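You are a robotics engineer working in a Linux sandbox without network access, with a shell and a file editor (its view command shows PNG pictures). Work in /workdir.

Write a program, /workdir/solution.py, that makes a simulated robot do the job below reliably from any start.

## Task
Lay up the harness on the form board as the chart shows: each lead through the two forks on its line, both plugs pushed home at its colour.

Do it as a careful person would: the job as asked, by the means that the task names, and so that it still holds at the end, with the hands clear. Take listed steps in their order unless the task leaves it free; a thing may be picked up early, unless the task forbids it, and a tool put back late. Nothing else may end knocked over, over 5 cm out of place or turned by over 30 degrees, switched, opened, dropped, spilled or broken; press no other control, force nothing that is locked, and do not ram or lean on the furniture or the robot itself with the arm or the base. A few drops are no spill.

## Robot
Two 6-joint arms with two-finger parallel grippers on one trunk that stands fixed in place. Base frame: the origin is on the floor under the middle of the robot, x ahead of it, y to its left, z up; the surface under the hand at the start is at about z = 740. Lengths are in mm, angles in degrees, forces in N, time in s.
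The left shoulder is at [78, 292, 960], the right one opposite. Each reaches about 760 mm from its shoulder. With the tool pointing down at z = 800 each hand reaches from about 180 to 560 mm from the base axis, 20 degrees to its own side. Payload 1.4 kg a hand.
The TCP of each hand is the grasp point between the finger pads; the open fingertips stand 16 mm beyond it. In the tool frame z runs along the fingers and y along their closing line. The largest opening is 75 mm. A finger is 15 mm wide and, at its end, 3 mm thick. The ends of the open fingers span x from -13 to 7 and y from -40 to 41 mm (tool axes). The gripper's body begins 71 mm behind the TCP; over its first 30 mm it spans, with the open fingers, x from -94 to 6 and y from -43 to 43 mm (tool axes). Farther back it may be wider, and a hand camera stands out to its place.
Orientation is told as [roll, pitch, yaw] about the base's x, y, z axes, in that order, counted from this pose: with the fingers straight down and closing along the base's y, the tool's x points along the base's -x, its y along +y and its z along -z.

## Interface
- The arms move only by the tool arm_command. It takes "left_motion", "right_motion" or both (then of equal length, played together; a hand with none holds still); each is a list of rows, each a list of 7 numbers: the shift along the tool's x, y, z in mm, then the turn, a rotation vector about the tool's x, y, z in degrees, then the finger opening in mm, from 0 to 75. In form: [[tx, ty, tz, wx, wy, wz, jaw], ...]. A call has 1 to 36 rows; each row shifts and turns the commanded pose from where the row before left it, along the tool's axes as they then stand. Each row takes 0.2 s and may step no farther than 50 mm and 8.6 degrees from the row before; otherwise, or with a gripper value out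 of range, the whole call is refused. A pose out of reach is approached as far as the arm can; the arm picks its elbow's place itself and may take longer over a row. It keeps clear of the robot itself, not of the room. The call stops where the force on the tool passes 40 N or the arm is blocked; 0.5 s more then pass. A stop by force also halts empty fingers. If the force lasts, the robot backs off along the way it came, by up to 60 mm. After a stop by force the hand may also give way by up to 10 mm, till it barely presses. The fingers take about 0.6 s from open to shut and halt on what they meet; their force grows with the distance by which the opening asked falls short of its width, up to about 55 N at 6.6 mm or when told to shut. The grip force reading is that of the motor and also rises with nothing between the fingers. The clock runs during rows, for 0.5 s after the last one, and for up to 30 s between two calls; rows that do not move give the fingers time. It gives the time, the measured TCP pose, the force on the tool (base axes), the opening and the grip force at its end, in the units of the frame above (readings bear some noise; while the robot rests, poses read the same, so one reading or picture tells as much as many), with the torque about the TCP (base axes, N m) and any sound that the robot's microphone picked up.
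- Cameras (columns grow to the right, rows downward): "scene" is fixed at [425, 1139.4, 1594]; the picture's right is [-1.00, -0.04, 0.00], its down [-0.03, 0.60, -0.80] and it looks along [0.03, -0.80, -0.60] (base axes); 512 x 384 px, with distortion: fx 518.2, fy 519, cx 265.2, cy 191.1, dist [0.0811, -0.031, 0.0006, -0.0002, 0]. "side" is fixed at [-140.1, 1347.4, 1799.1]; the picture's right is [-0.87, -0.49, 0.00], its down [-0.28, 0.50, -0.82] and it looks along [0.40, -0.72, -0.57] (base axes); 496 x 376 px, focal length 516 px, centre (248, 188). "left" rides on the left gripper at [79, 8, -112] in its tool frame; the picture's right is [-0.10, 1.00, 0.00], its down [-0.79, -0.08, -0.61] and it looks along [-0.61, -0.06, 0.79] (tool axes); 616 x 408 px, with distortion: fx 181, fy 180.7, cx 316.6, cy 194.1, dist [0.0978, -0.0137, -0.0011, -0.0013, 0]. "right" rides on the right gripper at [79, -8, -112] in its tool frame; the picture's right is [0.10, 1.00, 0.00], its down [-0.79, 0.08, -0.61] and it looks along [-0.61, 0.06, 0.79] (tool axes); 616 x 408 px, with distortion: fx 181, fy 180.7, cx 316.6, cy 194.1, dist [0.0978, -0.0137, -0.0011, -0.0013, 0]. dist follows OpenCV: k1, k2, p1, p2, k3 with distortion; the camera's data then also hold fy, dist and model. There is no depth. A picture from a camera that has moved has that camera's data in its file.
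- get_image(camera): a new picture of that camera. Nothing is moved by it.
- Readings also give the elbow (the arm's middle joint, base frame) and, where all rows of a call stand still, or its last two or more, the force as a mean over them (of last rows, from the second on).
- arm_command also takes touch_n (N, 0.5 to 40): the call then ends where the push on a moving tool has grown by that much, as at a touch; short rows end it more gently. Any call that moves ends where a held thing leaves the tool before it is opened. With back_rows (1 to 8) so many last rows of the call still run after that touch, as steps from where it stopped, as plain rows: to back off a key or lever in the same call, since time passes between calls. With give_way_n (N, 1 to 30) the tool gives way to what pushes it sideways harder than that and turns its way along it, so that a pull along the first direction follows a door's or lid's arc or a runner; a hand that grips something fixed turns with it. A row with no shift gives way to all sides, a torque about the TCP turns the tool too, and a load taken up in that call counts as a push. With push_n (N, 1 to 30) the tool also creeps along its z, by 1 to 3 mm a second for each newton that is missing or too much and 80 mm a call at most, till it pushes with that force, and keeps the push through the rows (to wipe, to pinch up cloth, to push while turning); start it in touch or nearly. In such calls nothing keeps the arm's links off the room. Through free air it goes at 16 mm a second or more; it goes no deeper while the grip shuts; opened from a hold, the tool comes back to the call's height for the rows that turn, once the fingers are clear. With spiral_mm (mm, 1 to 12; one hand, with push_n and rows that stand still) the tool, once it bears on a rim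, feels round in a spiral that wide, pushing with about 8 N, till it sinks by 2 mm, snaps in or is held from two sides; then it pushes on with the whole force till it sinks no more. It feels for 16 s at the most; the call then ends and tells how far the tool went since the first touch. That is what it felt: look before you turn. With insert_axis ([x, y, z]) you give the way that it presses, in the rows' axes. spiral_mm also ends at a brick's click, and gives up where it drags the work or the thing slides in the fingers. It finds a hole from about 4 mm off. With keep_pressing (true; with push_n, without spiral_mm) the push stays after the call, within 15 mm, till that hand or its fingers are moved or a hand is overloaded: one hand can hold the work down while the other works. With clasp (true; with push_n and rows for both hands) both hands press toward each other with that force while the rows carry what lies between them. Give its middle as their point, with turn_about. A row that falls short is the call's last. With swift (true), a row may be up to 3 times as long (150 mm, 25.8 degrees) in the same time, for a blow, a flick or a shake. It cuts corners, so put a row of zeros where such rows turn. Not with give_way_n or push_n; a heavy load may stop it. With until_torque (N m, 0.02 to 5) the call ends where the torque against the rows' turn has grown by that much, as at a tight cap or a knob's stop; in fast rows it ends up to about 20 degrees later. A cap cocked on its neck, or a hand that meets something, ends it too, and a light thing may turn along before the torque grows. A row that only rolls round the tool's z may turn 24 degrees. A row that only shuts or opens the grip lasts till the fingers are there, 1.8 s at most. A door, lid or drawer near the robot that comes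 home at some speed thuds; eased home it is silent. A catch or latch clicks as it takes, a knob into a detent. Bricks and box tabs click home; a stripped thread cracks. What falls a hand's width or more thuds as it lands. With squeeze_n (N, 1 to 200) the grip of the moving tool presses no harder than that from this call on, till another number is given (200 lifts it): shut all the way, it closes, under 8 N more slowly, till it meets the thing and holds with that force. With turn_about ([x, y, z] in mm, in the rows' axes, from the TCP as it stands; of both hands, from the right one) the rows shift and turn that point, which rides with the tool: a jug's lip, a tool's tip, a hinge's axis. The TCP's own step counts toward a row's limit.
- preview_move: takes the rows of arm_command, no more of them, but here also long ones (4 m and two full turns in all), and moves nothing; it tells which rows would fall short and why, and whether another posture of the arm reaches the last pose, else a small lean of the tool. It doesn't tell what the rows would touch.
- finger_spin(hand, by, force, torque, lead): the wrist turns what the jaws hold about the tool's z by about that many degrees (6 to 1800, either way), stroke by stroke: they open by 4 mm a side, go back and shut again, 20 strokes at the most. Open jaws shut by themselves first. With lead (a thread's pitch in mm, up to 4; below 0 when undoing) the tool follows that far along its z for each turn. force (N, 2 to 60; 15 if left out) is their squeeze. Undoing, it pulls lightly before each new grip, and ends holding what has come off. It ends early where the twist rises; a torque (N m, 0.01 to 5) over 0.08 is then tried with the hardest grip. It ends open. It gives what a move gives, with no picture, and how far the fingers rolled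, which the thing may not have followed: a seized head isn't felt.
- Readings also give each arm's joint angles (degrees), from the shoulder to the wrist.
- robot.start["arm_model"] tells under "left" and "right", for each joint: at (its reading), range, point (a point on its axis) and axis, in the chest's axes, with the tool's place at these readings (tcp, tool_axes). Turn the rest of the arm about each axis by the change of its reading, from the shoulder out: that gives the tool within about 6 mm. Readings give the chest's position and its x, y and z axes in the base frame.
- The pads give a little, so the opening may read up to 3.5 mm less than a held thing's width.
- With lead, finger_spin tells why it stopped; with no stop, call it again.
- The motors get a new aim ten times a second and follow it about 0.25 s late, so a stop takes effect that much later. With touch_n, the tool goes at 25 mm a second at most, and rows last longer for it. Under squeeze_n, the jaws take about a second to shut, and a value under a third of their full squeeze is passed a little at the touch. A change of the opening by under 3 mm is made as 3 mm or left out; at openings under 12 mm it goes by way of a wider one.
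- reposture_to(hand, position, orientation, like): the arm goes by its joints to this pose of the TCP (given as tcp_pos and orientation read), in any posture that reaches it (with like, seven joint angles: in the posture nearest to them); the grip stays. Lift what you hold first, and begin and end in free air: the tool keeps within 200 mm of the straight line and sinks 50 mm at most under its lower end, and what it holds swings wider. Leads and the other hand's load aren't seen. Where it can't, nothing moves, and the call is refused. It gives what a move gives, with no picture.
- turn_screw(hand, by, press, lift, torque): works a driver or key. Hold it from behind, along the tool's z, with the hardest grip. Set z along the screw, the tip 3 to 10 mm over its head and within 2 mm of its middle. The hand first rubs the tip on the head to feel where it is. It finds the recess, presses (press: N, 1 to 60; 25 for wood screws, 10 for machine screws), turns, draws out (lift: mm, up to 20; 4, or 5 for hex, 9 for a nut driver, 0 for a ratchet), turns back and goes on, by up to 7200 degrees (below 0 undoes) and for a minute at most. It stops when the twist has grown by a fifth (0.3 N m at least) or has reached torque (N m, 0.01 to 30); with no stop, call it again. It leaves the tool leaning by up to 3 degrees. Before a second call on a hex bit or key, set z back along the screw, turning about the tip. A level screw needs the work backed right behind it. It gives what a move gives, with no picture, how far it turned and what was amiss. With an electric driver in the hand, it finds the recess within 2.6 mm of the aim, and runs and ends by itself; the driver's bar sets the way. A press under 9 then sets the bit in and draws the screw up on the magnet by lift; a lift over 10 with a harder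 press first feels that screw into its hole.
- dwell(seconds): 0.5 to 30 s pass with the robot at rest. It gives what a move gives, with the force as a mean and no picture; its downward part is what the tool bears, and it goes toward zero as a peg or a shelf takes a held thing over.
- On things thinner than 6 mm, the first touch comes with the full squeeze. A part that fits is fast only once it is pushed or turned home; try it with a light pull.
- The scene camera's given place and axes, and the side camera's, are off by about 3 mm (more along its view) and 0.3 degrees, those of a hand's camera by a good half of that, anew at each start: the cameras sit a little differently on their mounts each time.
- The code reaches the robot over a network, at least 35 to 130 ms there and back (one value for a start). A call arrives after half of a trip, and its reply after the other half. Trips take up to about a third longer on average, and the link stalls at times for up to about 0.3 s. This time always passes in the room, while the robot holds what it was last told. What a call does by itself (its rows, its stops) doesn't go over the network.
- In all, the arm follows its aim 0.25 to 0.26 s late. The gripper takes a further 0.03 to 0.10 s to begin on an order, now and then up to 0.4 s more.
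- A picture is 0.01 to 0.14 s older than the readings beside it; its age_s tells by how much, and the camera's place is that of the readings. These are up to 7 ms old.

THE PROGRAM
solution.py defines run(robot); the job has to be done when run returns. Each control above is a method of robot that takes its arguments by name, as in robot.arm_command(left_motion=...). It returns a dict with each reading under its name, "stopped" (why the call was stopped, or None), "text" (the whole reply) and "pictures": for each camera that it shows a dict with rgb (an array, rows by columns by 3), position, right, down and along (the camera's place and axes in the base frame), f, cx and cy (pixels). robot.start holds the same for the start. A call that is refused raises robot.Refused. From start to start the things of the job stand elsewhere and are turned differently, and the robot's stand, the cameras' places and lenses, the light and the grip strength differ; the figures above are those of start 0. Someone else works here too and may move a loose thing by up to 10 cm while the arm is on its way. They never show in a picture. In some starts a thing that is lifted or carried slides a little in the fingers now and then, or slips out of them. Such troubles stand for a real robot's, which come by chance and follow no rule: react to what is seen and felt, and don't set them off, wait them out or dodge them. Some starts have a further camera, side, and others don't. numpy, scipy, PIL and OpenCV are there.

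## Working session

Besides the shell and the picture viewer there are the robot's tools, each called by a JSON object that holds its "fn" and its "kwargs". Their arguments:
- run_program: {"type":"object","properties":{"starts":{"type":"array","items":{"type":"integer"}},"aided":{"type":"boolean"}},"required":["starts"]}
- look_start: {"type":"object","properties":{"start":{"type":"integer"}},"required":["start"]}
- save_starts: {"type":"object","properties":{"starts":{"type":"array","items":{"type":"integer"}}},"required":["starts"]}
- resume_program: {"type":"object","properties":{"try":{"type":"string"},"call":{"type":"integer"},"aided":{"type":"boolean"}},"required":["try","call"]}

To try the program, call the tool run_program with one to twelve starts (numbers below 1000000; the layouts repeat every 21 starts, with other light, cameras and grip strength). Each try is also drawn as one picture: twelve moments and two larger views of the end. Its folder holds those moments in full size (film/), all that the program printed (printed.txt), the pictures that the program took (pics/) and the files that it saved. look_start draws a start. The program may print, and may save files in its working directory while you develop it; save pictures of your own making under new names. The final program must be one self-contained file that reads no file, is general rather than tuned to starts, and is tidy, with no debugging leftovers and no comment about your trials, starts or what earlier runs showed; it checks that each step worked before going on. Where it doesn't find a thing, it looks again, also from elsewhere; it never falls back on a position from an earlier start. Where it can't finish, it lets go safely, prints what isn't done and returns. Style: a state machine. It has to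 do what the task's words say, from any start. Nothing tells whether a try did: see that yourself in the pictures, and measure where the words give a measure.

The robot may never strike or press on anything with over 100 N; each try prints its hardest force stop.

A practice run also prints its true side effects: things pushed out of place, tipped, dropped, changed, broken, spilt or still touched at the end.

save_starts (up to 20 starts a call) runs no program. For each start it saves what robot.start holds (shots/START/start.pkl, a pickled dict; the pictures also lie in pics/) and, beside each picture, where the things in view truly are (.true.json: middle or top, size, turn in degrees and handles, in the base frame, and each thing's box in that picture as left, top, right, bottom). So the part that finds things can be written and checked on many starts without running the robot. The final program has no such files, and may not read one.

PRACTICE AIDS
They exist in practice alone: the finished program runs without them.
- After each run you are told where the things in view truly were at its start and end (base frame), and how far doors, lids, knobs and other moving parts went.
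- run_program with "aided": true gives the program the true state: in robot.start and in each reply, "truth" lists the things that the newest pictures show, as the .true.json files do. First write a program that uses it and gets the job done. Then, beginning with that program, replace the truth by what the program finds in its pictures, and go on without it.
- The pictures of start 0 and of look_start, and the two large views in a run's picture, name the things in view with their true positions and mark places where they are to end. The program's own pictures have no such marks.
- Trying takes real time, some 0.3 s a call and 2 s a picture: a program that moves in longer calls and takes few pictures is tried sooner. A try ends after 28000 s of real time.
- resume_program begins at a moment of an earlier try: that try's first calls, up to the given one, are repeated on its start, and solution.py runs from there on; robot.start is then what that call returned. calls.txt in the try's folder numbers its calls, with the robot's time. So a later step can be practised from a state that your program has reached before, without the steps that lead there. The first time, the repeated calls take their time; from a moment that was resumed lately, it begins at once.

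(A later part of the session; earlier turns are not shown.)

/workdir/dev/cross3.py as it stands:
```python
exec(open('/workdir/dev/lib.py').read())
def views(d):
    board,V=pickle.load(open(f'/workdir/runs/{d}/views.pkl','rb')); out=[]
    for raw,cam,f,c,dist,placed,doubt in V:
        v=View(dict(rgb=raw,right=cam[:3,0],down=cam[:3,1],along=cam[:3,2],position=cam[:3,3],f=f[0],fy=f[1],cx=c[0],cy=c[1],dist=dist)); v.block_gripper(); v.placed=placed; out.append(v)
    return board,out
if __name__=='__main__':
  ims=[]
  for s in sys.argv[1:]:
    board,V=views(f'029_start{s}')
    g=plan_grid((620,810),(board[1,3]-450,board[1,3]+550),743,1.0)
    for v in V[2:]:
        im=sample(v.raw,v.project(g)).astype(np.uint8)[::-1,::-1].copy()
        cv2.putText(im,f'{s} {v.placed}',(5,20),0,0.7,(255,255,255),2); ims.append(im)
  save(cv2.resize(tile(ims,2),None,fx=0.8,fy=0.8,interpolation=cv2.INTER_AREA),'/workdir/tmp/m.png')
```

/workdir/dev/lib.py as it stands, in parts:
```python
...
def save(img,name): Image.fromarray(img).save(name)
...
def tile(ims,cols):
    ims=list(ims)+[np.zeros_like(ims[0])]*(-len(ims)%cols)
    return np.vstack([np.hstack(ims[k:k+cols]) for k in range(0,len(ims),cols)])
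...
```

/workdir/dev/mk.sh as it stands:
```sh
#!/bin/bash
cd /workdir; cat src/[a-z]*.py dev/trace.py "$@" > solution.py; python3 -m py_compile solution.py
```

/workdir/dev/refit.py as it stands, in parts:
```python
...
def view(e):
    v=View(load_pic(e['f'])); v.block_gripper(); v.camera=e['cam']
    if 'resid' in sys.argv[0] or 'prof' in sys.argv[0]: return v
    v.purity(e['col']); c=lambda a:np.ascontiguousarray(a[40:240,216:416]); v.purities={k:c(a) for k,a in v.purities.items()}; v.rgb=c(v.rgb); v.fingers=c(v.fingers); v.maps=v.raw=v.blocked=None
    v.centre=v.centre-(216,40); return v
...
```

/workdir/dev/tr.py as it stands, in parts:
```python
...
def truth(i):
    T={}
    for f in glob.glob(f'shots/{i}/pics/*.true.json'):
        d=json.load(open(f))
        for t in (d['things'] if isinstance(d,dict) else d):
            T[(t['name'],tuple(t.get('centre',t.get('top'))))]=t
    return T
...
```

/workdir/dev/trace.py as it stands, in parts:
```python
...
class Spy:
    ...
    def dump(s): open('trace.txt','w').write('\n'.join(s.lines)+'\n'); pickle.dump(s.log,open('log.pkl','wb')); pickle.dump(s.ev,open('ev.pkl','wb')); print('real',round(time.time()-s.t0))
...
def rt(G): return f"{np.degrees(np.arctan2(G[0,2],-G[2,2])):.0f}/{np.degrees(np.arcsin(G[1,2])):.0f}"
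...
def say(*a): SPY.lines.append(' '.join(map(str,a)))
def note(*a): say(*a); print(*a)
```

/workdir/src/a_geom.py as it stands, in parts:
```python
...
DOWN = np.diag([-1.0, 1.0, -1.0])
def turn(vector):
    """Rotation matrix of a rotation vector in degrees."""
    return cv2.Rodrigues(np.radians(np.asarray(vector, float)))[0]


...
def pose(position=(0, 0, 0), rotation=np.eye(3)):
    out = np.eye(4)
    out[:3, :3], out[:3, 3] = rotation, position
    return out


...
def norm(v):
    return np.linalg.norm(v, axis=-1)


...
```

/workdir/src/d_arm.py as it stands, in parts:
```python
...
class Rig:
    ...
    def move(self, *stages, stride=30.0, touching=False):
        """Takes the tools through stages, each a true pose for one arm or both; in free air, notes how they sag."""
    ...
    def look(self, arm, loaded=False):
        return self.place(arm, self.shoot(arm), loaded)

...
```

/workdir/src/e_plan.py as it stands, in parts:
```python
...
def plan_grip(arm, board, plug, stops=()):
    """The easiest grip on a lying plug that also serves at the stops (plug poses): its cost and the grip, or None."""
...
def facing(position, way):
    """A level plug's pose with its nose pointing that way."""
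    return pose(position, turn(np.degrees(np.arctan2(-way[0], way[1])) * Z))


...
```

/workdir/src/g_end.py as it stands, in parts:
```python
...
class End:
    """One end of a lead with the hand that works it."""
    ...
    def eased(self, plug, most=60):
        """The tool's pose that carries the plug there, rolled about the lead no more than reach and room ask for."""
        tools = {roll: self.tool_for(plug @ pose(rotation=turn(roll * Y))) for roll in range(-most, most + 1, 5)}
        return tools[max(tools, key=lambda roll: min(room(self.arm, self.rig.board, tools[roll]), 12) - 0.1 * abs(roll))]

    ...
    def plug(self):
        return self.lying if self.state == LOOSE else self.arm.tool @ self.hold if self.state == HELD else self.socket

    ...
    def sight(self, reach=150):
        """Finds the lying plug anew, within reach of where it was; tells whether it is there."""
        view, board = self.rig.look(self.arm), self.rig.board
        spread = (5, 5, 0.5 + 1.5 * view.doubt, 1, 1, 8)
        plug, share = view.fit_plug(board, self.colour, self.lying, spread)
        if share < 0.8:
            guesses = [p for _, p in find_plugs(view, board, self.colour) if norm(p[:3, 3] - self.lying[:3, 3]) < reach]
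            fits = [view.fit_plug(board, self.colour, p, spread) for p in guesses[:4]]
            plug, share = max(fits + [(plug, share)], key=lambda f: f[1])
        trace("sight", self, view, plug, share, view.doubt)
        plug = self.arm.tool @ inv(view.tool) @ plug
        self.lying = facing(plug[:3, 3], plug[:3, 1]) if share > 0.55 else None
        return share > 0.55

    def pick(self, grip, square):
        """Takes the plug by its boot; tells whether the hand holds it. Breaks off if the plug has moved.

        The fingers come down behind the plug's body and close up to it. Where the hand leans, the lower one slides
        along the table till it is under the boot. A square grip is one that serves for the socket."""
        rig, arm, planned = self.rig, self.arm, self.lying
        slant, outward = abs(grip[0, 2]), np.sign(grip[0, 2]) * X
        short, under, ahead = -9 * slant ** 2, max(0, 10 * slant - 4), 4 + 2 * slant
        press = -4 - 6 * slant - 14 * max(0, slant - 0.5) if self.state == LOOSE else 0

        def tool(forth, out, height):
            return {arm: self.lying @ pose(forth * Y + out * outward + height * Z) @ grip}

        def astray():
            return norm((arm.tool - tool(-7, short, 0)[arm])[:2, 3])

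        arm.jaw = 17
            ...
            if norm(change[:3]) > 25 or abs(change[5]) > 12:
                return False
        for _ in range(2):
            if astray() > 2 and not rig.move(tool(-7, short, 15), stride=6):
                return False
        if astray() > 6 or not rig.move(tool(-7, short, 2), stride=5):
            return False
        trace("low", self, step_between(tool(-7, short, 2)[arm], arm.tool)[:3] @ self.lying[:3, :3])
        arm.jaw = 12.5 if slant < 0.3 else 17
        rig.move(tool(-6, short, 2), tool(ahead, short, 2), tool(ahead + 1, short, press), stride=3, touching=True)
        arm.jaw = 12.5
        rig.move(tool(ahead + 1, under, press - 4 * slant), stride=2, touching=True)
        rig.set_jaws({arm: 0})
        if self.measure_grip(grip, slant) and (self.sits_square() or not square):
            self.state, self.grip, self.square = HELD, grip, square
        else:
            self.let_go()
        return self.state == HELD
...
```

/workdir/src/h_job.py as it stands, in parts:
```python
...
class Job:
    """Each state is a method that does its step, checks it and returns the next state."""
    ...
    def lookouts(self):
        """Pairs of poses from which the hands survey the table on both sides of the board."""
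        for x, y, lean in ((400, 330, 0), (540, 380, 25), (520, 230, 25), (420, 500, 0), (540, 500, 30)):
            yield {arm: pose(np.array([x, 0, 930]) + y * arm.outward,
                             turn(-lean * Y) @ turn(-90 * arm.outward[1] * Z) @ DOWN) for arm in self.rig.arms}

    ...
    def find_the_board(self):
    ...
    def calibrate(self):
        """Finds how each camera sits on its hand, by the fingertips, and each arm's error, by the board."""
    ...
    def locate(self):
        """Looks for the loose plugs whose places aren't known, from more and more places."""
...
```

{"fn": "look_start", "kwargs": {"start": 11}}

```text
time: 0.0
left_tcp_pos: [295.1, 155.0, 982.6]
left_orientation: [-0.5, 0.1, -0.1]
left_contact_force: [-0.6, -0.4, -0.4]
left_torque: [0.02, -0.01, -0.02]
left_gripper_width: 75.0
left_grip_force: 0.1
left_joint angles: [27.2, 9.1, 0.0, 94.2, 76.6, 89.5, 27.1]
left_elbow: [115.1, 271.8, 1221.1]
right_tcp_pos: [297.2, -148.2, 1003.4]
right_orientation: [0.6, 0.2, 0.4]
right_contact_force: [0.7, 0.3, 0.5]
right_torque: [-0.06, 0.0, 0.01]
right_gripper_width: 75.0
right_grip_force: 0.0
right_joint angles: [28.1, 10.5, 0.0, 87.7, 81.6, 89.4, 27.7]
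right_elbow: [119.9, -268.0, 1220.1]
chest position: [0.0, 0.0, 960.2]
chest axes: [[1.0, -0.0002, 0.0], [0.0002, 1.0, 0.0], [0.0, 0.0, 1.0]]
pictures: runs/032_start11/pics/000_scene.png, runs/032_start11/pics/000_right.png, runs/032_start11/pics/000_left.png, runs/032_start11/pics/000_side.png
```

{"fn": "look_start", "kwargs": {"start": 14}}

```text
time: 0.0
left_tcp_pos: [261.7, 462.6, 980.8]
left_orientation: [0.6, 0.5, 0.3]
left_contact_force: [0.3, 0.0, -1.1]
left_torque: [0.03, 0.0, -0.02]
left_gripper_width: 75.0
left_grip_force: 0.1
left_joint angles: [-33.1, 5.0, 0.0, 99.3, 75.8, 90.7, -32.8]
left_elbow: [96.1, 323.0, 1222.9]
right_tcp_pos: [306.8, -140.5, 987.4]
right_orientation: [0.9, -1.4, 0.0]
right_contact_force: [-0.1, 0.2, 0.6]
right_torque: [0.03, 0.01, 0.0]
right_gripper_width: 75.0
right_grip_force: 0.0
right_joint angles: [28.7, 11.6, 0.0, 89.9, 76.9, 89.9, 28.6]
right_elbow: [124.1, -264.9, 1219.0]
chest position: [0.4, -0.1, 960.0]
chest axes: [[1.0, -0.0002, 0.0], [0.0002, 1.0, 0.0], [0.0, 0.0, 1.0]]
pictures: runs/033_start14/pics/000_scene.png, runs/033_start14/pics/000_right.png, runs/033_start14/pics/000_left.png, runs/033_start14/pics/000_side.png
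```

```bash
cd /workdir; cat dev/e24.py; cat dev/mosaic.py; cat dev/lib.py; cat dev/moved.py; ls runs | tail -40
```

```text
def run(robot):
    robot=Spy(robot); job=Job(robot); rig=job.rig
    job.find_the_board(); job.calibrate()
    V=[]; look=rig.look
    def spy(arm):
        v=look(arm); V.append((v.raw.astype(np.uint8),v.camera,v.focal,v.centre,v.dist,v.placed,v.doubt)); return v
    rig.look=spy; job.survey(); note(job.waiting[:4])
    pickle.dump((rig.board,V),open('views.pkl','wb'))
    robot.dump()
__name__='x'
exec(open('/workdir/dev/cross3.py').read())
ims=[]
for d in sys.argv[1:]:
    board,V=views(d)
    g=plan_grid((100,300),(-450,520),-9,1.0); P=apply(board,g); near=np.full(g.shape[:2],450.); im=np.zeros(g.shape,np.uint8)
    for v in V:
        px=v.project(P); far=norm(P-v.camera[:3,3]); b=v.open_at(px)&(far<near); im[b]=sample(v.raw,px[b]); near[b]=far[b]
    im=im[::-1,::-1].copy(); cv2.putText(im,d,(5,20),0,0.7,(255,255,255),2); ims.append(im)
save(cv2.resize(tile(ims,2),None,fx=0.9,fy=0.9,interpolation=cv2.INTER_AREA),'/workdir/tmp/m.png')
import glob,pickle,json,sys
from PIL import Image
for f in sorted(glob.glob('/workdir/src/*.py')): exec(compile(open(f).read(),f,'exec'))
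np.set_printoptions(precision=2,suppress=True,linewidth=190)
def load_pic(path):
    path=path.replace('.png','').replace('.json','')
    p=json.load(open(path+'.json')); p['rgb']=np.array(Image.open(path+'.png').convert('RGB')); return p
def save(img,name): Image.fromarray(img).save(name)
def crop_overlay(v,pts,centre,half=40,z=6,more=()):
    c=np.round(centre).astype(int); im=cv2.copyMakeBorder(v.raw.astype(np.uint8),200,200,200,200,cv2.BORDER_CONSTANT)
    c=np.clip(c,-100,700)
    im=cv2.resize(im[c[1]+200-half:c[1]+200+half,c[0]+200-half:c[0]+200+half],None,fx=z,fy=z,interpolation=cv2.INTER_CUBIC)
    for P,col in ((pts,(255,0,255)),(more,(0,255,255))):
        for p in P: cv2.circle(im,tuple(int(x*16) for x in (p-c+half+.5)*z-.5),24,col,-1,cv2.LINE_AA,4)
    return im
def tile(ims,cols):
    ims=list(ims)+[np.zeros_like(ims[0])]*(-len(ims)%cols)
    return np.vstack([np.hstack(ims[k:k+cols]) for k in range(0,len(ims),cols)])
def picmap(d):
    L=pickle.load(open(f'/workdir/runs/{d}/log.pkl','rb'))
    fs=sorted([f for f in glob.glob(f'/workdir/runs/{d}/pics/*.png') if '/000_' not in f],key=lambda f:int(f.split('/')[-1].split('_')[0]))
    ns=[i+1 for i,l in enumerate(L) if l[0]=='get_image']
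    return dict(zip(ns,fs)) if len(ns)==len(fs) else print('mismatch',len(ns),len(fs))
import sys,pickle,glob,re,numpy as np
for d in sorted(glob.glob(f'/workdir/runs/{sys.argv[1]}_*')):
    L=pickle.load(open(d+'/log.pkl','rb')); tr=open(d+'/trace.txt').read().split('\n')
    for col in ('red','green','blue','yellow'):
        first=[int(l.split()[0]) for l in tr if re.match(rf'\d+ (low|shut) {col[0]}',l)]
        if not first: continue
        seen=[];out=''
        for n,(name,kw,r) in enumerate(L[:first[0]],1):
            T=r.get('truth')
            if not T: continue
            T=T['things'] if isinstance(T,dict) else T
            for t in T:
                if t['name']==col+' plug':
                    c=np.array(t['centre'])
                    if not any(np.linalg.norm(c-s)<6 for s in seen): seen.append(c); out+=f" {n}:({c[0]:.0f},{c[1]:.0f},{t['yaw']:.0f})"
        if len(seen)>2: print(d[14:],col,out)
025_start17
025_start6
026_start0
026_start10
026_start12
026_start2
026_start9
027_start1
027_start18
027_start3
027_start5
028_start0
029_start0
029_start1
029_start10
029_start11
029_start2
029_start3
029_start4
029_start5
029_start6
029_start7
029_start8
029_start9
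030_start11
030_start3
030_start5
030_start7
031_start1
031_start11
031_start12
031_start13
031_start14
031_start15
031_start16
031_start17
031_start18
031_start19
032_start11
033_start14
```

View /workdir/runs/032_start11/pics/000_scene.png

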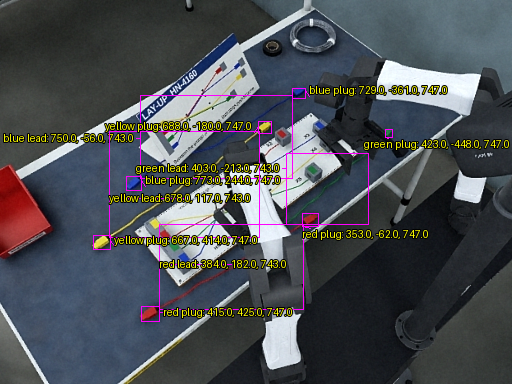

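View /workdir/runs/033_start14/pics/000_scene.png

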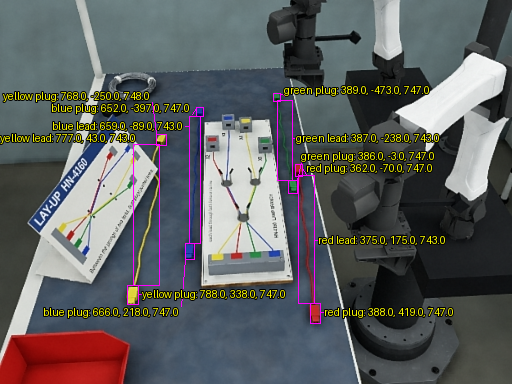

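```bash
cd /workdir; python3 dev/mosaic.py 031_start11 031_start14 2>&1 | tail -3; cat dev/cross3.py; python3 - <<'E'
import pickle
for d in ('031_start11','031_start14'):
    L=pickle.load(open(f'runs/{d}/log.pkl','rb'))
    seen={}
    for n,kw,r in L:
        T=r.get('truth')
        if not T: continue
        T=T['things'] if isinstance(T,dict) else T
        for t in T:
            k=(t['name'],tuple(round(x/10) for x in t.get('centre',t.get('top',[0,0,0]))))
            if k not in seen: seen[k]=t
    print(d)
    for k,t in sorted(seen.items()):
        if 'plug' in k[0] or 'chart' in k[0] or 'board' in k[0]: print('  ',{a:b for a,b in t.items() if a!='box' and a!='boxes'})
E
```

```text
exec(open('/workdir/dev/lib.py').read())
def views(d):
    board,V=pickle.load(open(f'/workdir/runs/{d}/views.pkl','rb')); out=[]
    for raw,cam,f,c,dist,placed,doubt in V:
        v=View(dict(rgb=raw,right=cam[:3,0],down=cam[:3,1],along=cam[:3,2],position=cam[:3,3],f=f[0],fy=f[1],cx=c[0],cy=c[1],dist=dist)); v.block_gripper(); v.placed=placed; out.append(v)
    return board,out
if __name__=='__main__':
  ims=[]
  for s in sys.argv[1:]:
    board,V=views(f'029_start{s}')
    g=plan_grid((620,810),(board[1,3]-450,board[1,3]+550),743,1.0)
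    for v in V[2:]:
        im=sample(v.raw,v.project(g)).astype(np.uint8)[::-1,::-1].copy()
        cv2.putText(im,f'{s} {v.placed}',(5,20),0,0.7,(255,255,255),2); ims.append(im)
  save(cv2.resize(tile(ims,2),None,fx=0.8,fy=0.8,interpolation=cv2.INTER_AREA),'/workdir/tmp/m.png')
031_start11
   {'name': 'blue plug', 'centre': [729.0, -361.0, 747.0], 'size': [20.0, 15.0, 48.0], 'yaw': 175.0, 'tilt': 90, 'foot_top_z': [740.0, 755.0]}
   {'name': 'blue plug', 'centre': [773.0, 244.0, 747.0], 'size': [20.0, 15.0, 48.0], 'yaw': 12.0, 'tilt': 90, 'foot_top_z': [740.0, 755.0]}
   {'name': 'green plug', 'centre': [383.0, 21.0, 747.0], 'size': [20.0, 15.0, 48.0], 'yaw': 5.0, 'tilt': 90, 'foot_top_z': [740.0, 755.0]}
   {'name': 'green plug', 'centre': [423.0, -448.0, 747.0], 'size': [20.0, 15.0, 48.0], 'yaw': -175.0, 'tilt': 90, 'foot_top_z': [740.0, 755.0]}
   {'name': 'lay-up chart', 'centre': [854.0, -58.0, 830.0], 'size': [420.0, 143.0, 179.0], 'yaw': -78.0, 'tilt': 0, 'foot_top_z': [740.0, 919.0]}
   {'name': 'red plug', 'centre': [353.0, -62.0, 747.0], 'size': [20.0, 15.0, 48.0], 'yaw': 173.0, 'tilt': 90, 'foot_top_z': [740.0, 755.0]}
   {'name': 'red plug', 'centre': [415.0, 425.0, 747.0], 'size': [20.0, 15.0, 48.0], 'yaw': -7.0, 'tilt': 90, 'foot_top_z': [740.0, 755.0]}
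   {'name': 'yellow plug', 'centre': [667.0, 414.0, 747.0], 'size': [20.0, 15.0, 48.0], 'yaw': 2.0, 'tilt': 90, 'foot_top_z': [740.0, 755.0]}
   {'name': 'yellow plug', 'centre': [688.0, -180.0, 747.0], 'size': [20.0, 15.0, 48.0], 'yaw': -178.0, 'tilt': 90, 'foot_top_z': [740.0, 755.0]}
031_start14
   {'name': 'blue plug', 'centre': [652.0, -397.0, 747.0], 'size': [20.0, 15.0, 48.0], 'yaw': 179.0, 'tilt': 90, 'foot_top_z': [740.0, 755.0]}
   {'name': 'blue plug', 'centre': [666.0, 218.0, 747.0], 'size': [20.0, 15.0, 48.0], 'yaw': -1.0, 'tilt': 90, 'foot_top_z': [740.0, 755.0]}
   {'name': 'green plug', 'centre': [389.0, -473.0, 747.0], 'size': [20.0, 15.0, 48.0], 'yaw': -180.0, 'tilt': 90, 'foot_top_z': [740.0, 755.0]}
   {'name': 'green plug', 'centre': [386.0, -3.0, 747.0], 'size': [20.0, 15.0, 48.0], 'yaw': 0.0, 'tilt': 90, 'foot_top_z': [740.0, 755.0]}
   {'name': 'lay-up chart', 'centre': [895.0, 72.0, 830.0], 'size': [420.0, 143.0, 179.0], 'yaw': -106.0, 'tilt': 0, 'foot_top_z': [740.0, 919.0]}
   {'name': 'red plug', 'centre': [362.0, -70.0, 747.0], 'size': [20.0, 15.0, 48.0], 'yaw': 177.0, 'tilt': 90, 'foot_top_z': [740.0, 755.0]}
   {'name': 'red plug', 'centre': [388.0, 419.0, 747.0], 'size': [20.0, 15.0, 48.0], 'yaw': -3.0, 'tilt': 90, 'foot_top_z': [740.0, 755.0]}
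   {'name': 'yellow plug', 'centre': [768.0, -250.0, 748.0], 'size': [20.0, 15.0, 48.0], 'yaw': 166.0, 'tilt': 90, 'foot_top_z': [740.0, 755.0]}
   {'name': 'yellow plug', 'centre': [788.0, 338.0, 747.0], 'size': [20.0, 15.0, 48.0], 'yaw': -2.0, 'tilt': 90, 'foot_top_z': [740.0, 755.0]}
```

View /workdir/tmp/m.png

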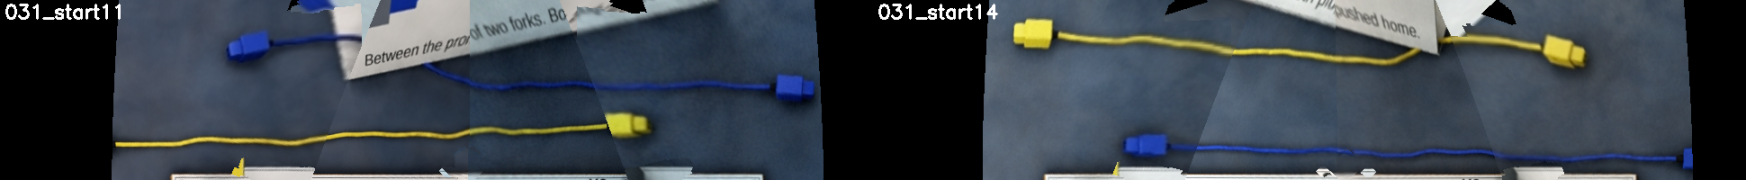

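```bash
cd /workdir; python3 - <<'E'
exec(open('/workdir/dev/lib.py').read())
ims=[]
for d in ('031_start11','031_start14'):
    board,V=pickle.load(open(f'/workdir/runs/{d}/views.pkl','rb'))
    for k in (4,5,6,7):
        im=V[k][0].copy(); cv2.putText(im,f'{d} {k}',(5,20),0,0.7,(255,255,255),2); ims.append(im)
save(tile(ims,2),'tmp/m2.png')
E
```

```text
(no output)
```

View /workdir/tmp/m2.png

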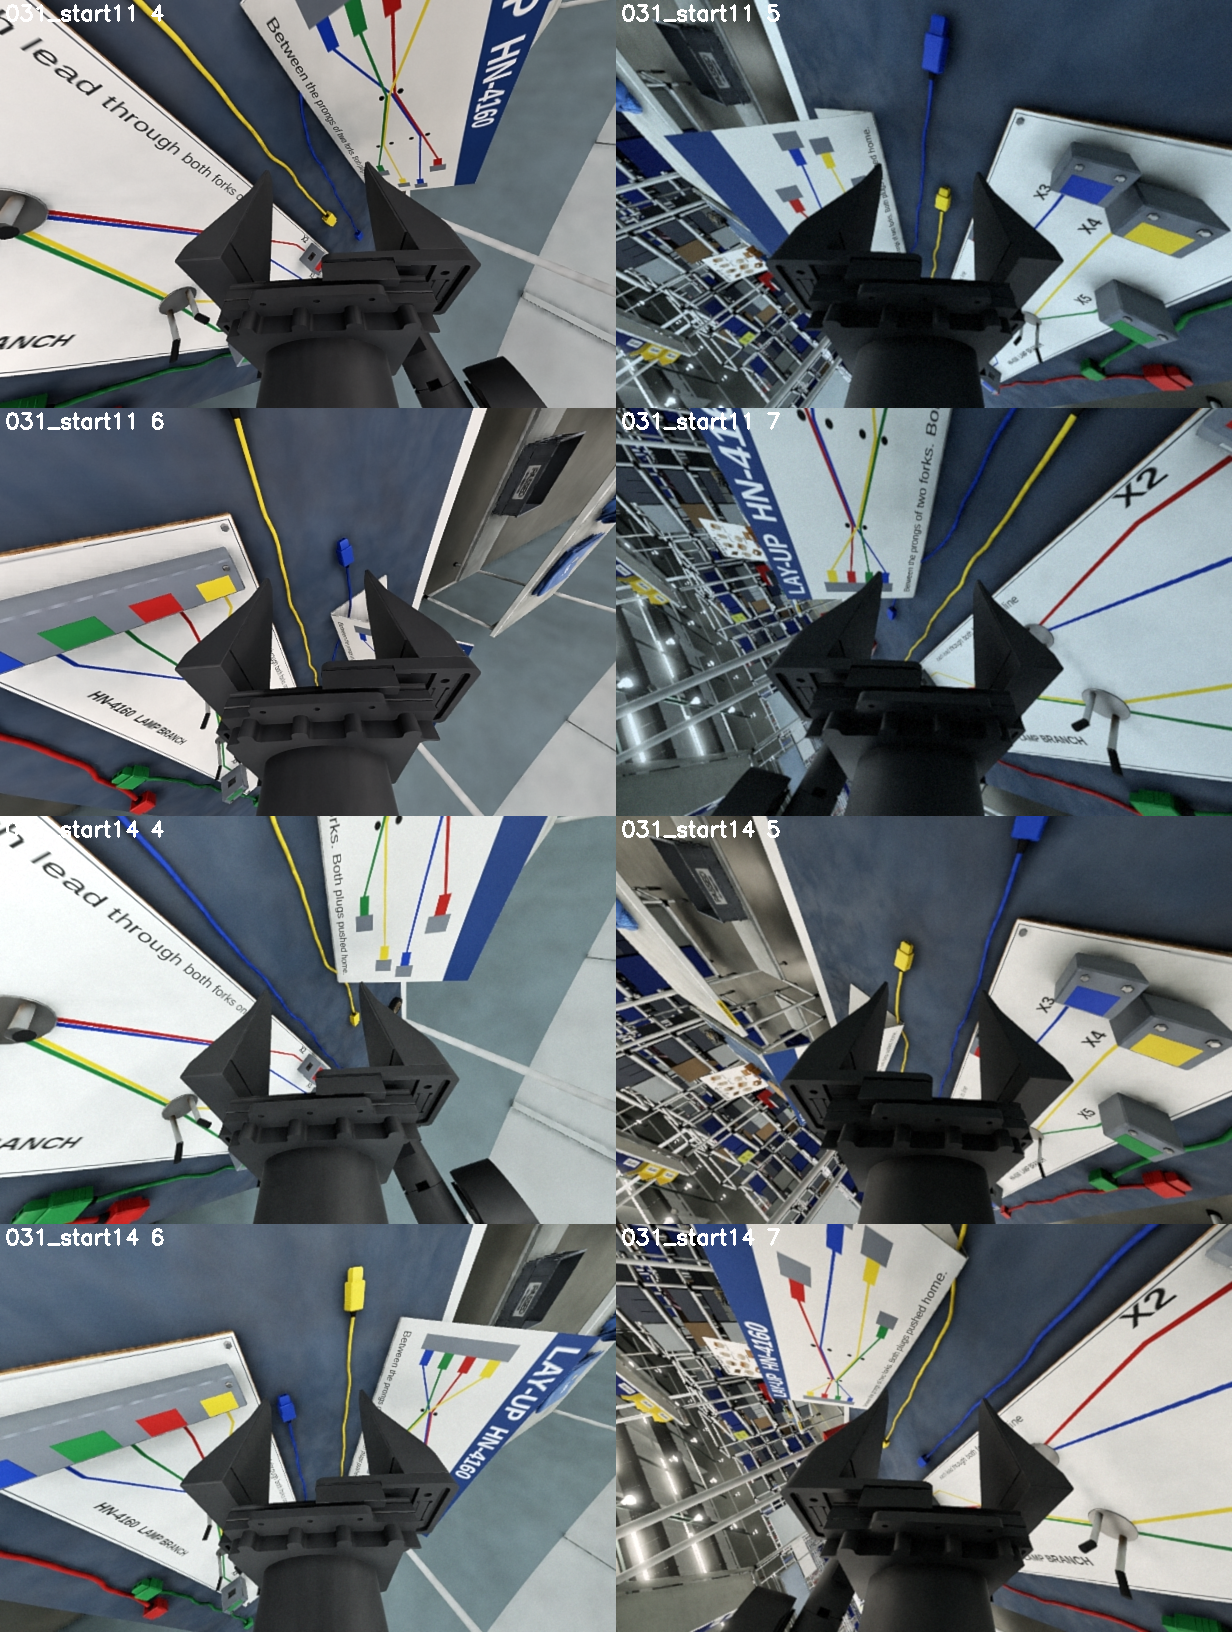

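```bash
cd /workdir; cat dev/pk.py | head -30; grep -n "STATE.* blue" runs/030_start11/trace.txt | head -12; awk '/STATE  locate blue/{f=1} f' runs/030_start11/trace.txt | grep -v '~' | head -48 | cut -c1-220
```

```text
import sys,re,glob
for f in sorted(glob.glob(f'/workdir/runs/{sys.argv[1]}_*/trace.txt'),key=lambda f:int(re.findall(r'start(\d+)',f)[0])):
    s=re.findall(r'start(\d+)',f)[0]
    if sys.argv[2:] and s not in sys.argv[2:]: continue
    line=''
    for l in open(f):
        w=l.split(); N=lambda t:[float(x) for x in re.findall(r'-?\d+\.?\d*',t)]
        if len(w)<3: continue
        if w[1]=='plan': line+=f"\n{s:>2} {w[0]:>3} {w[2]} {w[3][0]} {''.join(w[4:])}".replace("'",'')
        elif w[1]=='low': line+=' L'+','.join(f'{x:.0f}' for x in N(l[l.index('['):]))
        elif w[1]=='hold': line+=' H'+str(N(l[l.index('boot'):])[6])
        elif w[1]=='shut': b=N(l[l.index('boot'):]); line+=f" [{b[0]:.0f},{b[1]:.0f},{b[2]:.0f} w{b[6]} {re.findall(r'\) (\d\.\d\d)',l)[0][:3]}]"
        elif w[0]=='#' and 'blocked' not in l: line+=' #'+w[1]+('F' if 'force' in l else 'L' if 'left the' in l else 'R' if 'reach' in l else '?')
        elif w[1]=='STATE' and w[2] not in('pick','next_lead','lift','lay','plug_in','calibrate','find_the_board'): line+=' '+w[2].upper()[:4]
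    print(line[6:] if line.startswith(' LOCA') else line)
204:190 STATE  locate blue
207:194 STATE  pick blue
225:215 STATE  pick blue
229:217 STATE  locate blue
231:220 STATE  pick blue
238:227 STATE  lift blue
243:230 STATE  set_down blue
245:232 STATE  take_stock blue
248:236 STATE  locate blue
250:239 STATE  pick blue
252:239 STATE  hoist blue
255:244 STATE  take_stock blue
190 STATE  locate blue
194 found bA [771.4 238.  747.5] 10.0
194 found bB [ 728.2 -361.4  747.5] 180.0
194 STATE  pick blue
194 plan bB False (51, '-40/0')
196 sight bB (100, 110) 0.90  err [0.  0.  1.3] y-0 p1 0.3
198 sight bB (27, 28) 0.93  err [-0.3  0.4  1.6] y-1 p1 1.9
200 low bB [ 1.  -0.2 -1.3]
204 shut bB (28, 28) 0.95 boot [ 3.5 -0.1 11.3] [-42.4   2.8   1.9] w 7.0 err [ 0.1 -1.5  3.8] y-1 p2 [-1.3  1.4  2.1]
204 plan bA False (106, '55/-10')
206 sight bA (44, 44) 0.93  err [ 1.7 -4.3 -0.6] y-0 p-1 4.3
208 sight bA (0, 4) 0.97  err [ 1.2 -4.3 -1.6] y-1 p-1 2.2
209 low bA [ 0.9 -1.1  3.8]
213 shut bA (0, 0) 0.97 boot [ 9.8  0.3 13.5] [53.   5.3 -4.2] w 2.8 err [ 2.1 -1.3  0.8] y-2 p-2 [-1.7 -0.9  0.7]
215 STATE  pick blue
215 plan bA False (107, '55/-10')
217 sight bA (0, 2) 0.35  err [0.1 1.2 1.7] y159 p1 2.2
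217 STATE  locate blue
220 found bA [786.4 238.  747.5] -0.0
220 STATE  pick blue
220 plan bA False (103, '60/0')
222 sight bA (0, 0) 0.97  err [ 0.3 -4.3 -0. ] y-1 p-1 2.3
223 low bA [ 0.  -0.1  2.6]
227 shut bA (0, 0) 0.93 boot [ 6.5 -0.2 12. ] [59.   0.1 -2.9] w 5.0 err [ 4.4 -2.9  0.6] y-2 p-1 [ 0.7 -1.6  4.1]
227 STATE  lift blue
229 hold bA (0, 0) 0.88 boot [ 6.8 -0.3 11.8] [59.5  0.3 -2.8] w 5.0 err [1.3 0.4 1.6] y-1 p-1
230 hold bB (95, 104) 0.92 boot [ 3.8  0.  11.2] [-43.    3.6   1.5] w 7.0 err [-2.7 -0.3  2.1] y-2 p2
230 STATE  set_down blue
   # 231 stopped in row 19 (left hand): the held thing left the tool; the commanded pose is now the measured one [] thud
232 STATE  take_stock blue
233 hold bA (144, 208) 0.29 boot [ 6.8 -0.3 11.8] [59.5  0.3 -2.8] w 0.0 err [-200.2  -19.5   71.9] y25 p14
234 hold bB (121, 203) 0.84 boot [ 3.7  0.  11.2] [-43.    4.2   1.9] w 7.0 err [-1.3 -1.2  1.9] y-1 p2
236 STATE  locate blue
239 found bA [614.  300.8 759.5] -20.0
239 STATE  pick blue
239 plan bA False None
239 STATE  hoist blue
   # 243 stopped in row 35 (right hand): the held thing left the tool; the commanded pose is now the measured one [] thud, thud
244 STATE  take_stock blue
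245 hold bB (81, 197) 0.00 boot [ 3.7  0.  11.2] [-43.    4.2   1.9] w 0.0 err [-100.7 -274.1  503.3] y-127 p11
249 STATE  locate blue
253 found bB [ 775.1 -181.5  747.5] -100.0
253 STATE  pick blue
253 plan bB False None
253 plan bA False None
256 STATE  pick blue
256 plan bB False None
256 plan bA False None
```

```bash
cd /workdir; cat dev/ims.py; cat dev/tt.py; python3 dev/pk.py 030 | cut -c1-200 | head -70
```

```text
exec(open('/workdir/dev/lib.py').read())
d=sys.argv[1]; M=picmap(d); ims=[]; z=float(sys.argv[2])
for n in sys.argv[3:]:
    n=min(M,key=lambda k:abs(k-int(n))); im=np.array(Image.open(M[n]).convert('RGB')); im=cv2.resize(im,(int(616*z),int(408*z)),interpolation=cv2.INTER_CUBIC)
    cv2.putText(im,str(n),(5,20),0,0.7,(255,0,255),2); ims.append(im)
save(tile(ims,max(1,int(1900/616/z))),'/workdir/tmp/m.png')
import pickle,sys
d,col,a,b=sys.argv[1],sys.argv[2],int(sys.argv[3]),int(sys.argv[4])
L=pickle.load(open(f'/workdir/runs/{d}/log.pkl','rb')); last=None
for n,(name,kw,r) in enumerate(L,1):
    if a<=n<=b and r.get('truth'):
        T=r['truth']; T=T['things'] if isinstance(T,dict) else T
        o=[(t['name'][-4:],[round(x) for x in t['centre']],t.get('yaw'),t.get('tilt'),t.get('foot_top_z')) for t in T if col in t['name']]
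        if o!=last: print(n,name[:3],r.get('time'),str(o).replace("'",''))
        last=o
 SURV LOCA
 3  25 rB T (20,-20/0) L1,1,0 [2,0,10 w7.0 0.9]
 3  34 rA T (20,20/0) L-1,1,-2 [2,-0,10 w7.0 0.9] H7.0 H7.0 H7.3 H7.0 H7.3 H7.0 H6.8 RELE INSP INSP LOCA
 3 121 gB T (13,0/0) L2,-0,-1 [2,0,7 w7.0 0.9]
 3 130 gA T (15,15/0) L-1,-0,1 [1,-0,10 w7.3 0.9] H7.3 H7.0 H7.3 H7.0 H7.3 H7.0 RELE INSP INSP LOCA
 3 194 yB F (61,-40/0) L1,-0,1 [4,-0,12 w7.0 1.0]
 3 204 yA T (50,25/-10) L-2,-1,1 [4,-1,13 w6.5 0.9] H6.5 H7.0 SET_ H6.5 H7.0
 3 228 yB T (0,0/0) L2,1,-2 [2,0,8 w7.0 0.9] H6.5 H7.0 H6.5 H7.0 H6.5 H7.0 RELE INSP INSP LOCA
 3 297 bB F (33,-30/0) L2,-1,-3 [3,0,11 w7.0 0.9]
 3 306 bA F (130,65/-10) L1,-2,4 [3,-0,14 w6.5 0.9] H6.5 H7.0 SET_ H6.5 H7.0
 3 329 bB T (5,-5/0) L1,1,0 [2,1,8 w7.0 0.9]
 3 338 bA T (0,0/0)
 3 340 bA T (0,0/0) L-0,0,0 [2,-0,8 w7.3 0.9] H7.3 H7.0 H7.3 H7.0 H7.3 H7.0 RELE INSP INSP INSP INSP INSP INSP FINI
 SURV LOCA
 5  28 rB T (21,-20/0) L1,1,-0 [3,0,8 w6.9 0.9]
 5  37 rA T (20,20/0) L-1,-1,-2 #43F [3,-0,10 w6.9 0.9] H6.9 H6.9 H6.9 H6.9 H6.9 H6.9 RELE INSP INSP LOCA
 5 108 gB T (14,0/0) L-0,1,-0 [3,0,6 w6.9 0.8]
 5 118 gA T (18,15/0) L-0,-1,1 [2,-0,10 w6.9 0.9] H6.9 H6.9 H6.9 H6.9 H6.9 H6.9 RELE INSP INSP LOCA
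 5 185 yB F None
 5 185 yA F (55,40/0) L-0,-0,0 [2,-0,12 w6.9 0.9] HOIS H6.9 H6.9 LOCA
 5 210 yB T (0,0/0) L-0,-0,1 [3,1,7 w6.9 0.9]
 5 220 yA T (38,25/0) L-0,0,-1 [2,3,14 w13.5 1.0]
 5 230 yA T (38,25/0) L-0,0,0 [2,-1,12 w6.9 0.9] H6.9 H6.9 H6.9 H6.9 H6.9 H6.6 RELE INSP INSP LOCA
 5 301 bB F (40,-35/0) L-1,-0,1 [3,0,10 w6.9 0.9]
 5 311 bA F (93,55/0) L-1,-1,2 [3,-0,15 w6.9 0.9] H6.9 H6.9 SET_ H6.9 H6.9
 5 334 bB T (5,-5/0) L-1,-1,0 [2,0,8 w6.9 0.9]
 5 342 bA T (1,0/0)
 5 344 bA T (1,0/0) L-1,1,-1 [2,0,8 w6.9 1.0] H6.9 H6.9 H6.9 H6.9 H6.6 H6.6 H6.9 RELE INSP INSP INSP INSP INSP INSP FINI
 SURV LOCA
 7  30 rB T (42,-30/0) L1,-0,-1 [4,0,11 w7.0 0.9]
 7  42 rA F (70,-35/10) L1,2,2 [2,-0,13 w7.0 0.9] H7.0 H7.0 SET_ H7.0 H7.0
 7  66 rA T (5,5/0)
 7  68 rA T (5,5/0) L-0,-0,-1 [2,-0,9 w7.0 0.9] H7.0 H6.8 H7.0 H6.8 H7.0 H6.8 RELE INSP INSP LOCA
 7 153 gB T (5,-5/0) L-0,-1,-0 [4,0,6 w7.0 0.8]
 7 165 gA T (0,0/0) L0,-0,1 [1,-0,8 w7.0 0.9] H7.0 H7.0 H7.0 H6.5 H7.0 H6.8 RELE INSP INSP LOCA
 7 263 yB F (49,-35/0) L-0,-0,-1 [3,0,12 w6.8 0.9]
 7 273 yA F None HOIS H6.5 H6.8 LOCA
 7 290 yB T (0,0/0) L-2,0,-0 [4,-0,6 w7.0 1.0]
 7 299 yA T (15,15/0) L1,0,-0 [2,-0,11 w7.0 0.9] H7.0 H7.0 H7.0 H7.0 H7.0 H6.8 RELE INSP INSP LOCA
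 7 437 bB F (69,-45/0) L-1,-1,-1 [3,-0,12 w7.0 0.9]
 7 447 bA F (45,-35/0)
 7 450 bA F (58,40/0) L-2,0,1 [3,-1,13 w6.8 0.9] H6.8 H7.0 SET_ H6.8 H7.0
 7 477 bB T (10,-10/0) L1,-0,-1 [3,0,7 w7.0 0.9]
 7 488 bA T (0,0/0)
 7 490 bA T (0,0/0) L2,-1,2 [2,0,8 w7.0 0.9] H7.0 H7.0 H7.0 H7.0 H7.0 H7.0 RELE INSP INSP INSP INSP INSP INSP FINI
 SURV LOCA
11  27 rB T (35,-25/0) L0,1,-1 [4,0,10 w6.7 0.9]
11  37 rA T (15,5/0) L-2,0,-1 [3,-1,8 w7.0 1.0] H6.7 H6.7 H6.7 H6.7 H6.7 H6.7 RELE INSP INSP LOCA
11 115 gB T (24,5/0) L-1,1,1 [3,0,7 w7.0 0.9]
11 126 gA T (0,0/0) L-1,0,-1 [2,0,8 w7.0 1.0] H7.0 H7.0 H7.0 H7.0 H7.0 H7.0 RELE INSP INSP LOCA
11 194 bB F (51,-40/0) L1,-0,-1 [4,-0,11 w7.0 0.9]
11 204 bA F (106,55/-10) L1,-1,4 [10,0,14 w2.8 0.9]
11 215 bA F (107,55/-10) LOCA
11 220 bA F (103,60/0) L0,-0,3 [6,-0,12 w5.0 0.9] H5.0 H7.0 SET_ #231L TAKE H0.0 H7.0 LOCA
11 239 bA F None HOIS #243L TAKE H0.0 LOCA
11 253 bB F None
11 253 bA F None
11 256 bB F None
11 256 bA F None
11 258 bB F None
11 258 bA F None
11 260 bB F None
11 260 bA F None
11 262 bB F None
11 262 bA F None
11 264 bB F None
11 264 bA F None
11 266 bB F None
11 266 bA F None
11 268 bB F None
```

```bash
cd /workdir; grep -n "getcwd\|VAR" dev/e2*.py dev/e1*.py | head; python3 - <<'E'
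import re
s=open('src/g_end.py').read()
s=s.replace("""        short, under, ahead = -9 * slant ** 2, max(0, 10 * slant - 4), 4 + 2 * slant
""","""        short, under = -9 * slant ** 2, max(0, 10 * slant - 4)
""")
s=s.replace("""        arm.jaw = 12.5 if slant < 0.3 else 17
""","""        arm.jaw, ahead = 12.5 if slant < 0.3 else 17, 4 + 2 * slant + slant * min(2.5 * self.doubt, 6)
""")
s=s.replace("""        self.lying = facing(plug[:3, 3], plug[:3, 1]) if share > 0.55 else None
""","""        self.lying, self.doubt = facing(plug[:3, 3], plug[:3, 1]) if share > 0.55 else None, view.doubt
""")
open('src/g_end.py','w').write(s)
E
cat > dev/e25.py <<'E'


def things(robot,name):
    T=robot.truth['things'] if isinstance(robot.truth,dict) else robot.truth
    return [t for t in T if name in t['name']]
def status(robot,job,tag):
    robot.get_image(camera='scene')
    note(tag,[(t['centre'],t['yaw'],t['tilt']) for t in things(robot,'chart')],[t['centre'] for t in things(robot,job.colour+' plug')])
def prepare(robot):
    job=Job(robot); rig=job.rig
    job.find_the_board(); job.calibrate(); rig.move(next(job.lookouts()))
    robot.get_image(camera='scene')
    chart=things(robot,'chart')[0]
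    job.colour='blue' if chart['yaw']>-90 else 'yellow'
    job.ends=[End(rig,job.colour,i) for i in (0,1)]
    near,far=job.ends if chart['yaw']>-90 else job.ends[::-1]
    f=turn(chart['yaw']*Z)@X; f=f*np.sign(f@near.arm.outward)
    job.locate()
    return job,rig,chart,near,far,f
def grab(job,end):
    for _ in range(4):
        plan=plan_grip(end.arm,job.rig.board,end.lying); say('plan',plan and rt(plan[1]))
        if not plan: return False
        if end.pick(plan[1],False): return True
        if end.lying is None: job.locate()
def run(robot):
    robot=Spy(robot)
    try:
        job,rig,chart,near,far,f=prepare(robot)
        if not grab(job,near): return
        corner=np.array(chart['centre'])+210*f+71*np.cross(Z,f)*np.sign(np.cross(Z,f)@-X); corner[2]=743
        note('corner',corner,'f',f,'w',near.arm.width)
        rig.move({far.arm:pose((corner[0]-140,corner[1]-f[1]*170,900),turn(-35*Y)@turn(-90*far.arm.outward[1]*Z)@DOWN)})
        status(robot,job,'held'); rig.look(far.arm)
        p0=near.plug; d=0
        for step in (15,15,20,30,40,60,80,80,80,80):
            d+=step
            ok=rig.move({near.arm:near.eased(facing(p0[:3,3]+d*f+(6+0.05*d)*Z,f))},stride=6)
            status(robot,job,f'{d} {ok} F{near.arm.force} w{near.arm.width}'); rig.look(far.arm)
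            c=things(robot,'chart')
            if c and norm(np.array(c[0]['centre'])-chart['centre'])>45: break
    finally: robot.dump()
E
bash dev/mk.sh dev/e25.py
```

```text
dev/e21.py:9:            VAR.clear(); VAR.update(var)
dev/e21.py:16:        VAR.clear()
dev/e22.py:10:            VAR.clear(); VAR.update(var)
```

{"fn": "run_program", "kwargs": {"starts": [11,14], "aided": true}}

```text
start 11: the program crashed; ended at 11 s after 10 calls; force stops 0; side effects: none; picture: runs/034_start11/film.png
truly, at the start (base frame, mm): red lead middle [384.0, 182.0, 743.0]; red plug middle [415.0, 425.0, 747.0], turned -7.0 degrees; red plug middle [353.0, -62.0, 747.0], turned 173.0 degrees; blue lead middle [750.0, -56.0, 743.0]; blue plug middle [773.0, 244.0, 747.0], turned 12.0 degrees; blue plug middle [729.0, -361.0, 747.0], turned 175.0 degrees; yellow lead middle [678.0, 117.0, 743.0]; yellow plug middle [667.0, 414.0, 747.0], turned 2.0 degrees; yellow plug middle [688.0, -180.0, 747.0], turned -178.0 degrees; green lead middle [403.0, -213.0, 743.0]; green plug middle [383.0, 21.0, 747.0], turned 5.0 degrees; green plug middle [423.0, -448.0, 747.0], turned -175.0 degrees
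truly, at the end (base frame, mm): red lead middle [384.0, 182.0, 743.0]; red plug middle [415.0, 425.0, 747.0], turned -7.0 degrees; red plug middle [353.0, -62.0, 747.0], turned 173.0 degrees; blue lead middle [750.0, -56.0, 743.0]; blue plug middle [773.0, 244.0, 747.0], turned 12.0 degrees; blue plug middle [729.0, -361.0, 747.0], turned 175.0 degrees; yellow lead middle [678.0, 117.0, 743.0]; yellow plug middle [667.0, 414.0, 747.0], turned 2.0 degrees; yellow plug middle [688.0, -180.0, 747.0], turned -178.0 degrees; green lead middle [403.0, -213.0, 743.0]; green plug middle [383.0, 21.0, 747.0], turned 5.0 degrees; green plug middle [423.0, -448.0, 747.0], turned -175.0 degrees
real 21
Traceback (most recent call last):
  File "solution.py", line 1689, in run
    job,rig,chart,near,far,f=prepare(robot)
                             ~~~~~~~^^^^^^^
  File "solution.py", line 1673, in prepare
    chart=things(robot,'chart')[0]
          ~~~~~~~~~~~~~~~~~~~~~^^^
IndexError: list index out of range

start 14: the program crashed; ended at 12 s after 10 calls; force stops 0; side effects: none; picture: runs/034_start14/film.png
truly, at the start (base frame, mm): red lead middle [375.0, 175.0, 743.0]; red plug middle [388.0, 419.0, 747.0], turned -3.0 degrees; red plug middle [362.0, -70.0, 747.0], turned 177.0 degrees; blue lead middle [659.0, -89.0, 743.0]; blue plug middle [666.0, 218.0, 747.0], turned -1.0 degrees; blue plug middle [652.0, -397.0, 747.0], turned 179.0 degrees; yellow lead middle [777.0, 43.0, 743.0]; yellow plug middle [788.0, 338.0, 747.0], turned -2.0 degrees; yellow plug middle [768.0, -250.0, 748.0], turned 166.0 degrees; green lead middle [387.0, -238.0, 743.0]; green plug middle [386.0, -3.0, 747.0], turned 0.0 degrees; green plug middle [389.0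, -473.0, 747.0], turned -180.0 degrees
truly, at the end (base frame, mm): red lead middle [375.0, 175.0, 743.0]; red plug middle [388.0, 419.0, 747.0], turned -3.0 degrees; red plug middle [362.0, -70.0, 747.0], turned 177.0 degrees; blue lead middle [659.0, -89.0, 743.0]; blue plug middle [666.0, 218.0, 747.0], turned -1.0 degrees; blue plug middle [652.0, -397.0, 747.0], turned 179.0 degrees; yellow lead middle [777.0, 43.0, 743.0]; yellow plug middle [788.0, 338.0, 747.0], turned -2.0 degrees; yellow plug middle [768.0, -250.0, 748.0], turned 166.0 degrees; green lead middle [387.0, -238.0, 743.0]; green plug middle [386.0, -3.0, 747.0], turned 0.0 degrees; green plug middle [389.0, -473.0, 747.0], turned -180.0 degrees
real 25
Traceback (most recent call last):
  File "solution.py", line 1689, in run
    job,rig,chart,near,far,f=prepare(robot)
                             ~~~~~~~^^^^^^^
  File "solution.py", line 1673, in prepare
    chart=things(robot,'chart')[0]
          ~~~~~~~~~~~~~~~~~~~~~^^^
IndexError: list index out of range
```

```bash
cd /workdir; python3 - <<'E'
import pickle
for d in ('031_start11','031_start14','030_start11'):
    L=pickle.load(open(f'runs/{d}/log.pkl','rb'))
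    o=[]
    for i,(n,kw,r) in enumerate(L,1):
        T=r.get('truth')
        if not T: continue
        T=T['things'] if isinstance(T,dict) else T
        c=[t for t in T if 'chart' in t['name']]
        if c and n=='get_image': o.append((i,kw['camera'][0],c[0]['centre'],c[0]['yaw'],c[0]['tilt']))
    print(d,o[:40])
    print({t['name'] for n,kw,r in L if r.get('truth') for t in (r['truth']['things'] if isinstance(r['truth'],dict) else r['truth'])})
E
```

```text
031_start11 [(10, 'l', [854.0, -58.0, 830.0], -78.0, 0), (11, 'r', [854.0, -58.0, 830.0], -78.0, 0), (16, 'l', [854.0, -58.0, 830.0], -78.0, 0), (17, 'r', [854.0, -58.0, 830.0], -78.0, 0), (19, 'l', [854.0, -58.0, 830.0], -78.0, 0), (20, 'r', [854.0, -58.0, 830.0], -78.0, 0)]
{'yellow plug', 'tape roll', 'green lead', 'parts bin', 'yellow lead', 'blue plug', 'blue lead', 'green plug', 'red lead', 'red plug', 'lay-up chart', 'wire coil'}
031_start14 [(16, 'l', [895.0, 72.0, 830.0], -106.0, 0), (17, 'r', [895.0, 72.0, 830.0], -106.0, 0), (19, 'l', [895.0, 72.0, 830.0], -106.0, 0), (20, 'r', [895.0, 72.0, 830.0], -106.0, 0), (21, 'r', [895.0, 72.0, 830.0], -106.0, 0)]
{'yellow plug', 'tape roll', 'green lead', 'parts bin', 'yellow lead', 'blue plug', 'blue lead', 'green plug', 'red lead', 'red plug', 'lay-up chart', 'wire coil'}
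030_start11 [(16, 'l', [854.0, -58.0, 830.0], -78.0, 0), (17, 'r', [854.0, -58.0, 830.0], -78.0, 0), (19, 'l', [854.0, -58.0, 830.0], -78.0, 0), (20, 'r', [854.0, -58.0, 830.0], -78.0, 0), (51, 'l', [854.0, -58.0, 830.0], -78.0, 0), (52, 'r', [854.0, -58.0, 830.0], -78.0, 0), (56, 'l', [854.0, -58.0, 830.0], -78.0, 0), (58, 'l', [854.0, -58.0, 830.0], -78.0, 0), (60, 'l', [854.0, -58.0, 830.0], -78.0, 0), (62, 'l', [854.0, -58.0, 830.0], -78.0, 0), (64, 'l', [854.0, -58.0, 830.0], -78.0, 0), (66, 'l', [854.0, -58.0, 830.0], -78.0, 0), (68, 'l', [854.0, -58.0, 830.0], -78.0, 0), (70, 'l', [854.0, -58.0, 830.0], -78.0, 0), (73, 'l', [854.0, -58.0, 830.0], -78.0, 0), (76, 'l', [854.0, -58.0, 830.0], -78.0, 0), (78, 'r', [854.0, -58.0, 830.0], -78.0, 0), (80, 'r', [854.0, -58.0, 830.0], -78.0, 0), (82, 'r', [854.0, -58.0, 830.0], -78.0, 0), (84, 'r', [854.0, -58.0, 830.0], -78.0, 0), (86, 'r', [854.0, -58.0, 830.0], -78.0, 0), (88, 'r', [854.0, -58.0, 830.0], -78.0, 0), (91, 'r', [854.0, -58.0, 830.0], -78.0, 0), (98, 'l', [854.0, -58.0, 830.0], -78.0, 0), (101, 'r', [854.0, -58.0, 830.0], -78.0, 0), (104, 'l', [854.0, -58.0, 830.0], -78.0, 0), (106, 'l', [854.0, -58.0, 830.0], -78.0, 0), (108, 'l', [854.0, -58.0, 830.0], -78.0, 0), (110, 'l', [854.0, -58.0, 830.0], -78.0, 0), (141, 'l', [854.0, -58.0, 830.0], -78.0, 0), (142, 'r', [854.0, -58.0, 830.0], -78.0, 0), (146, 'l', [854.0, -58.0, 830.0], -78.0, 0), (148, 'l', [854.0, -58.0, 830.0], -78.0, 0), (150, 'l', [854.0, -58.0, 830.0], -78.0, 0), (152, 'l', [854.0, -58.0, 830.0], -78.0, 0), (154, 'l', [854.0, -58.0, 830.0], -78.0, 0), (156, 'l', [854.0, -58.0, 830.0], -78.0, 0), (158, 'l', [854.0, -58.0, 830.0], -78.0, 0), (160, 'l', [854.0, -58.0, 830.0], -78.0, 0), (162, 'r', [854.0, -58.0, 830.0], -78.0, 0)]
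{'yellow plug', 'tape roll', 'green lead', 'parts bin', 'yellow lead', 'blue plug', 'blue lead', 'green plug', 'red lead', 'red plug', 'lay-up chart', 'wire coil'}
```

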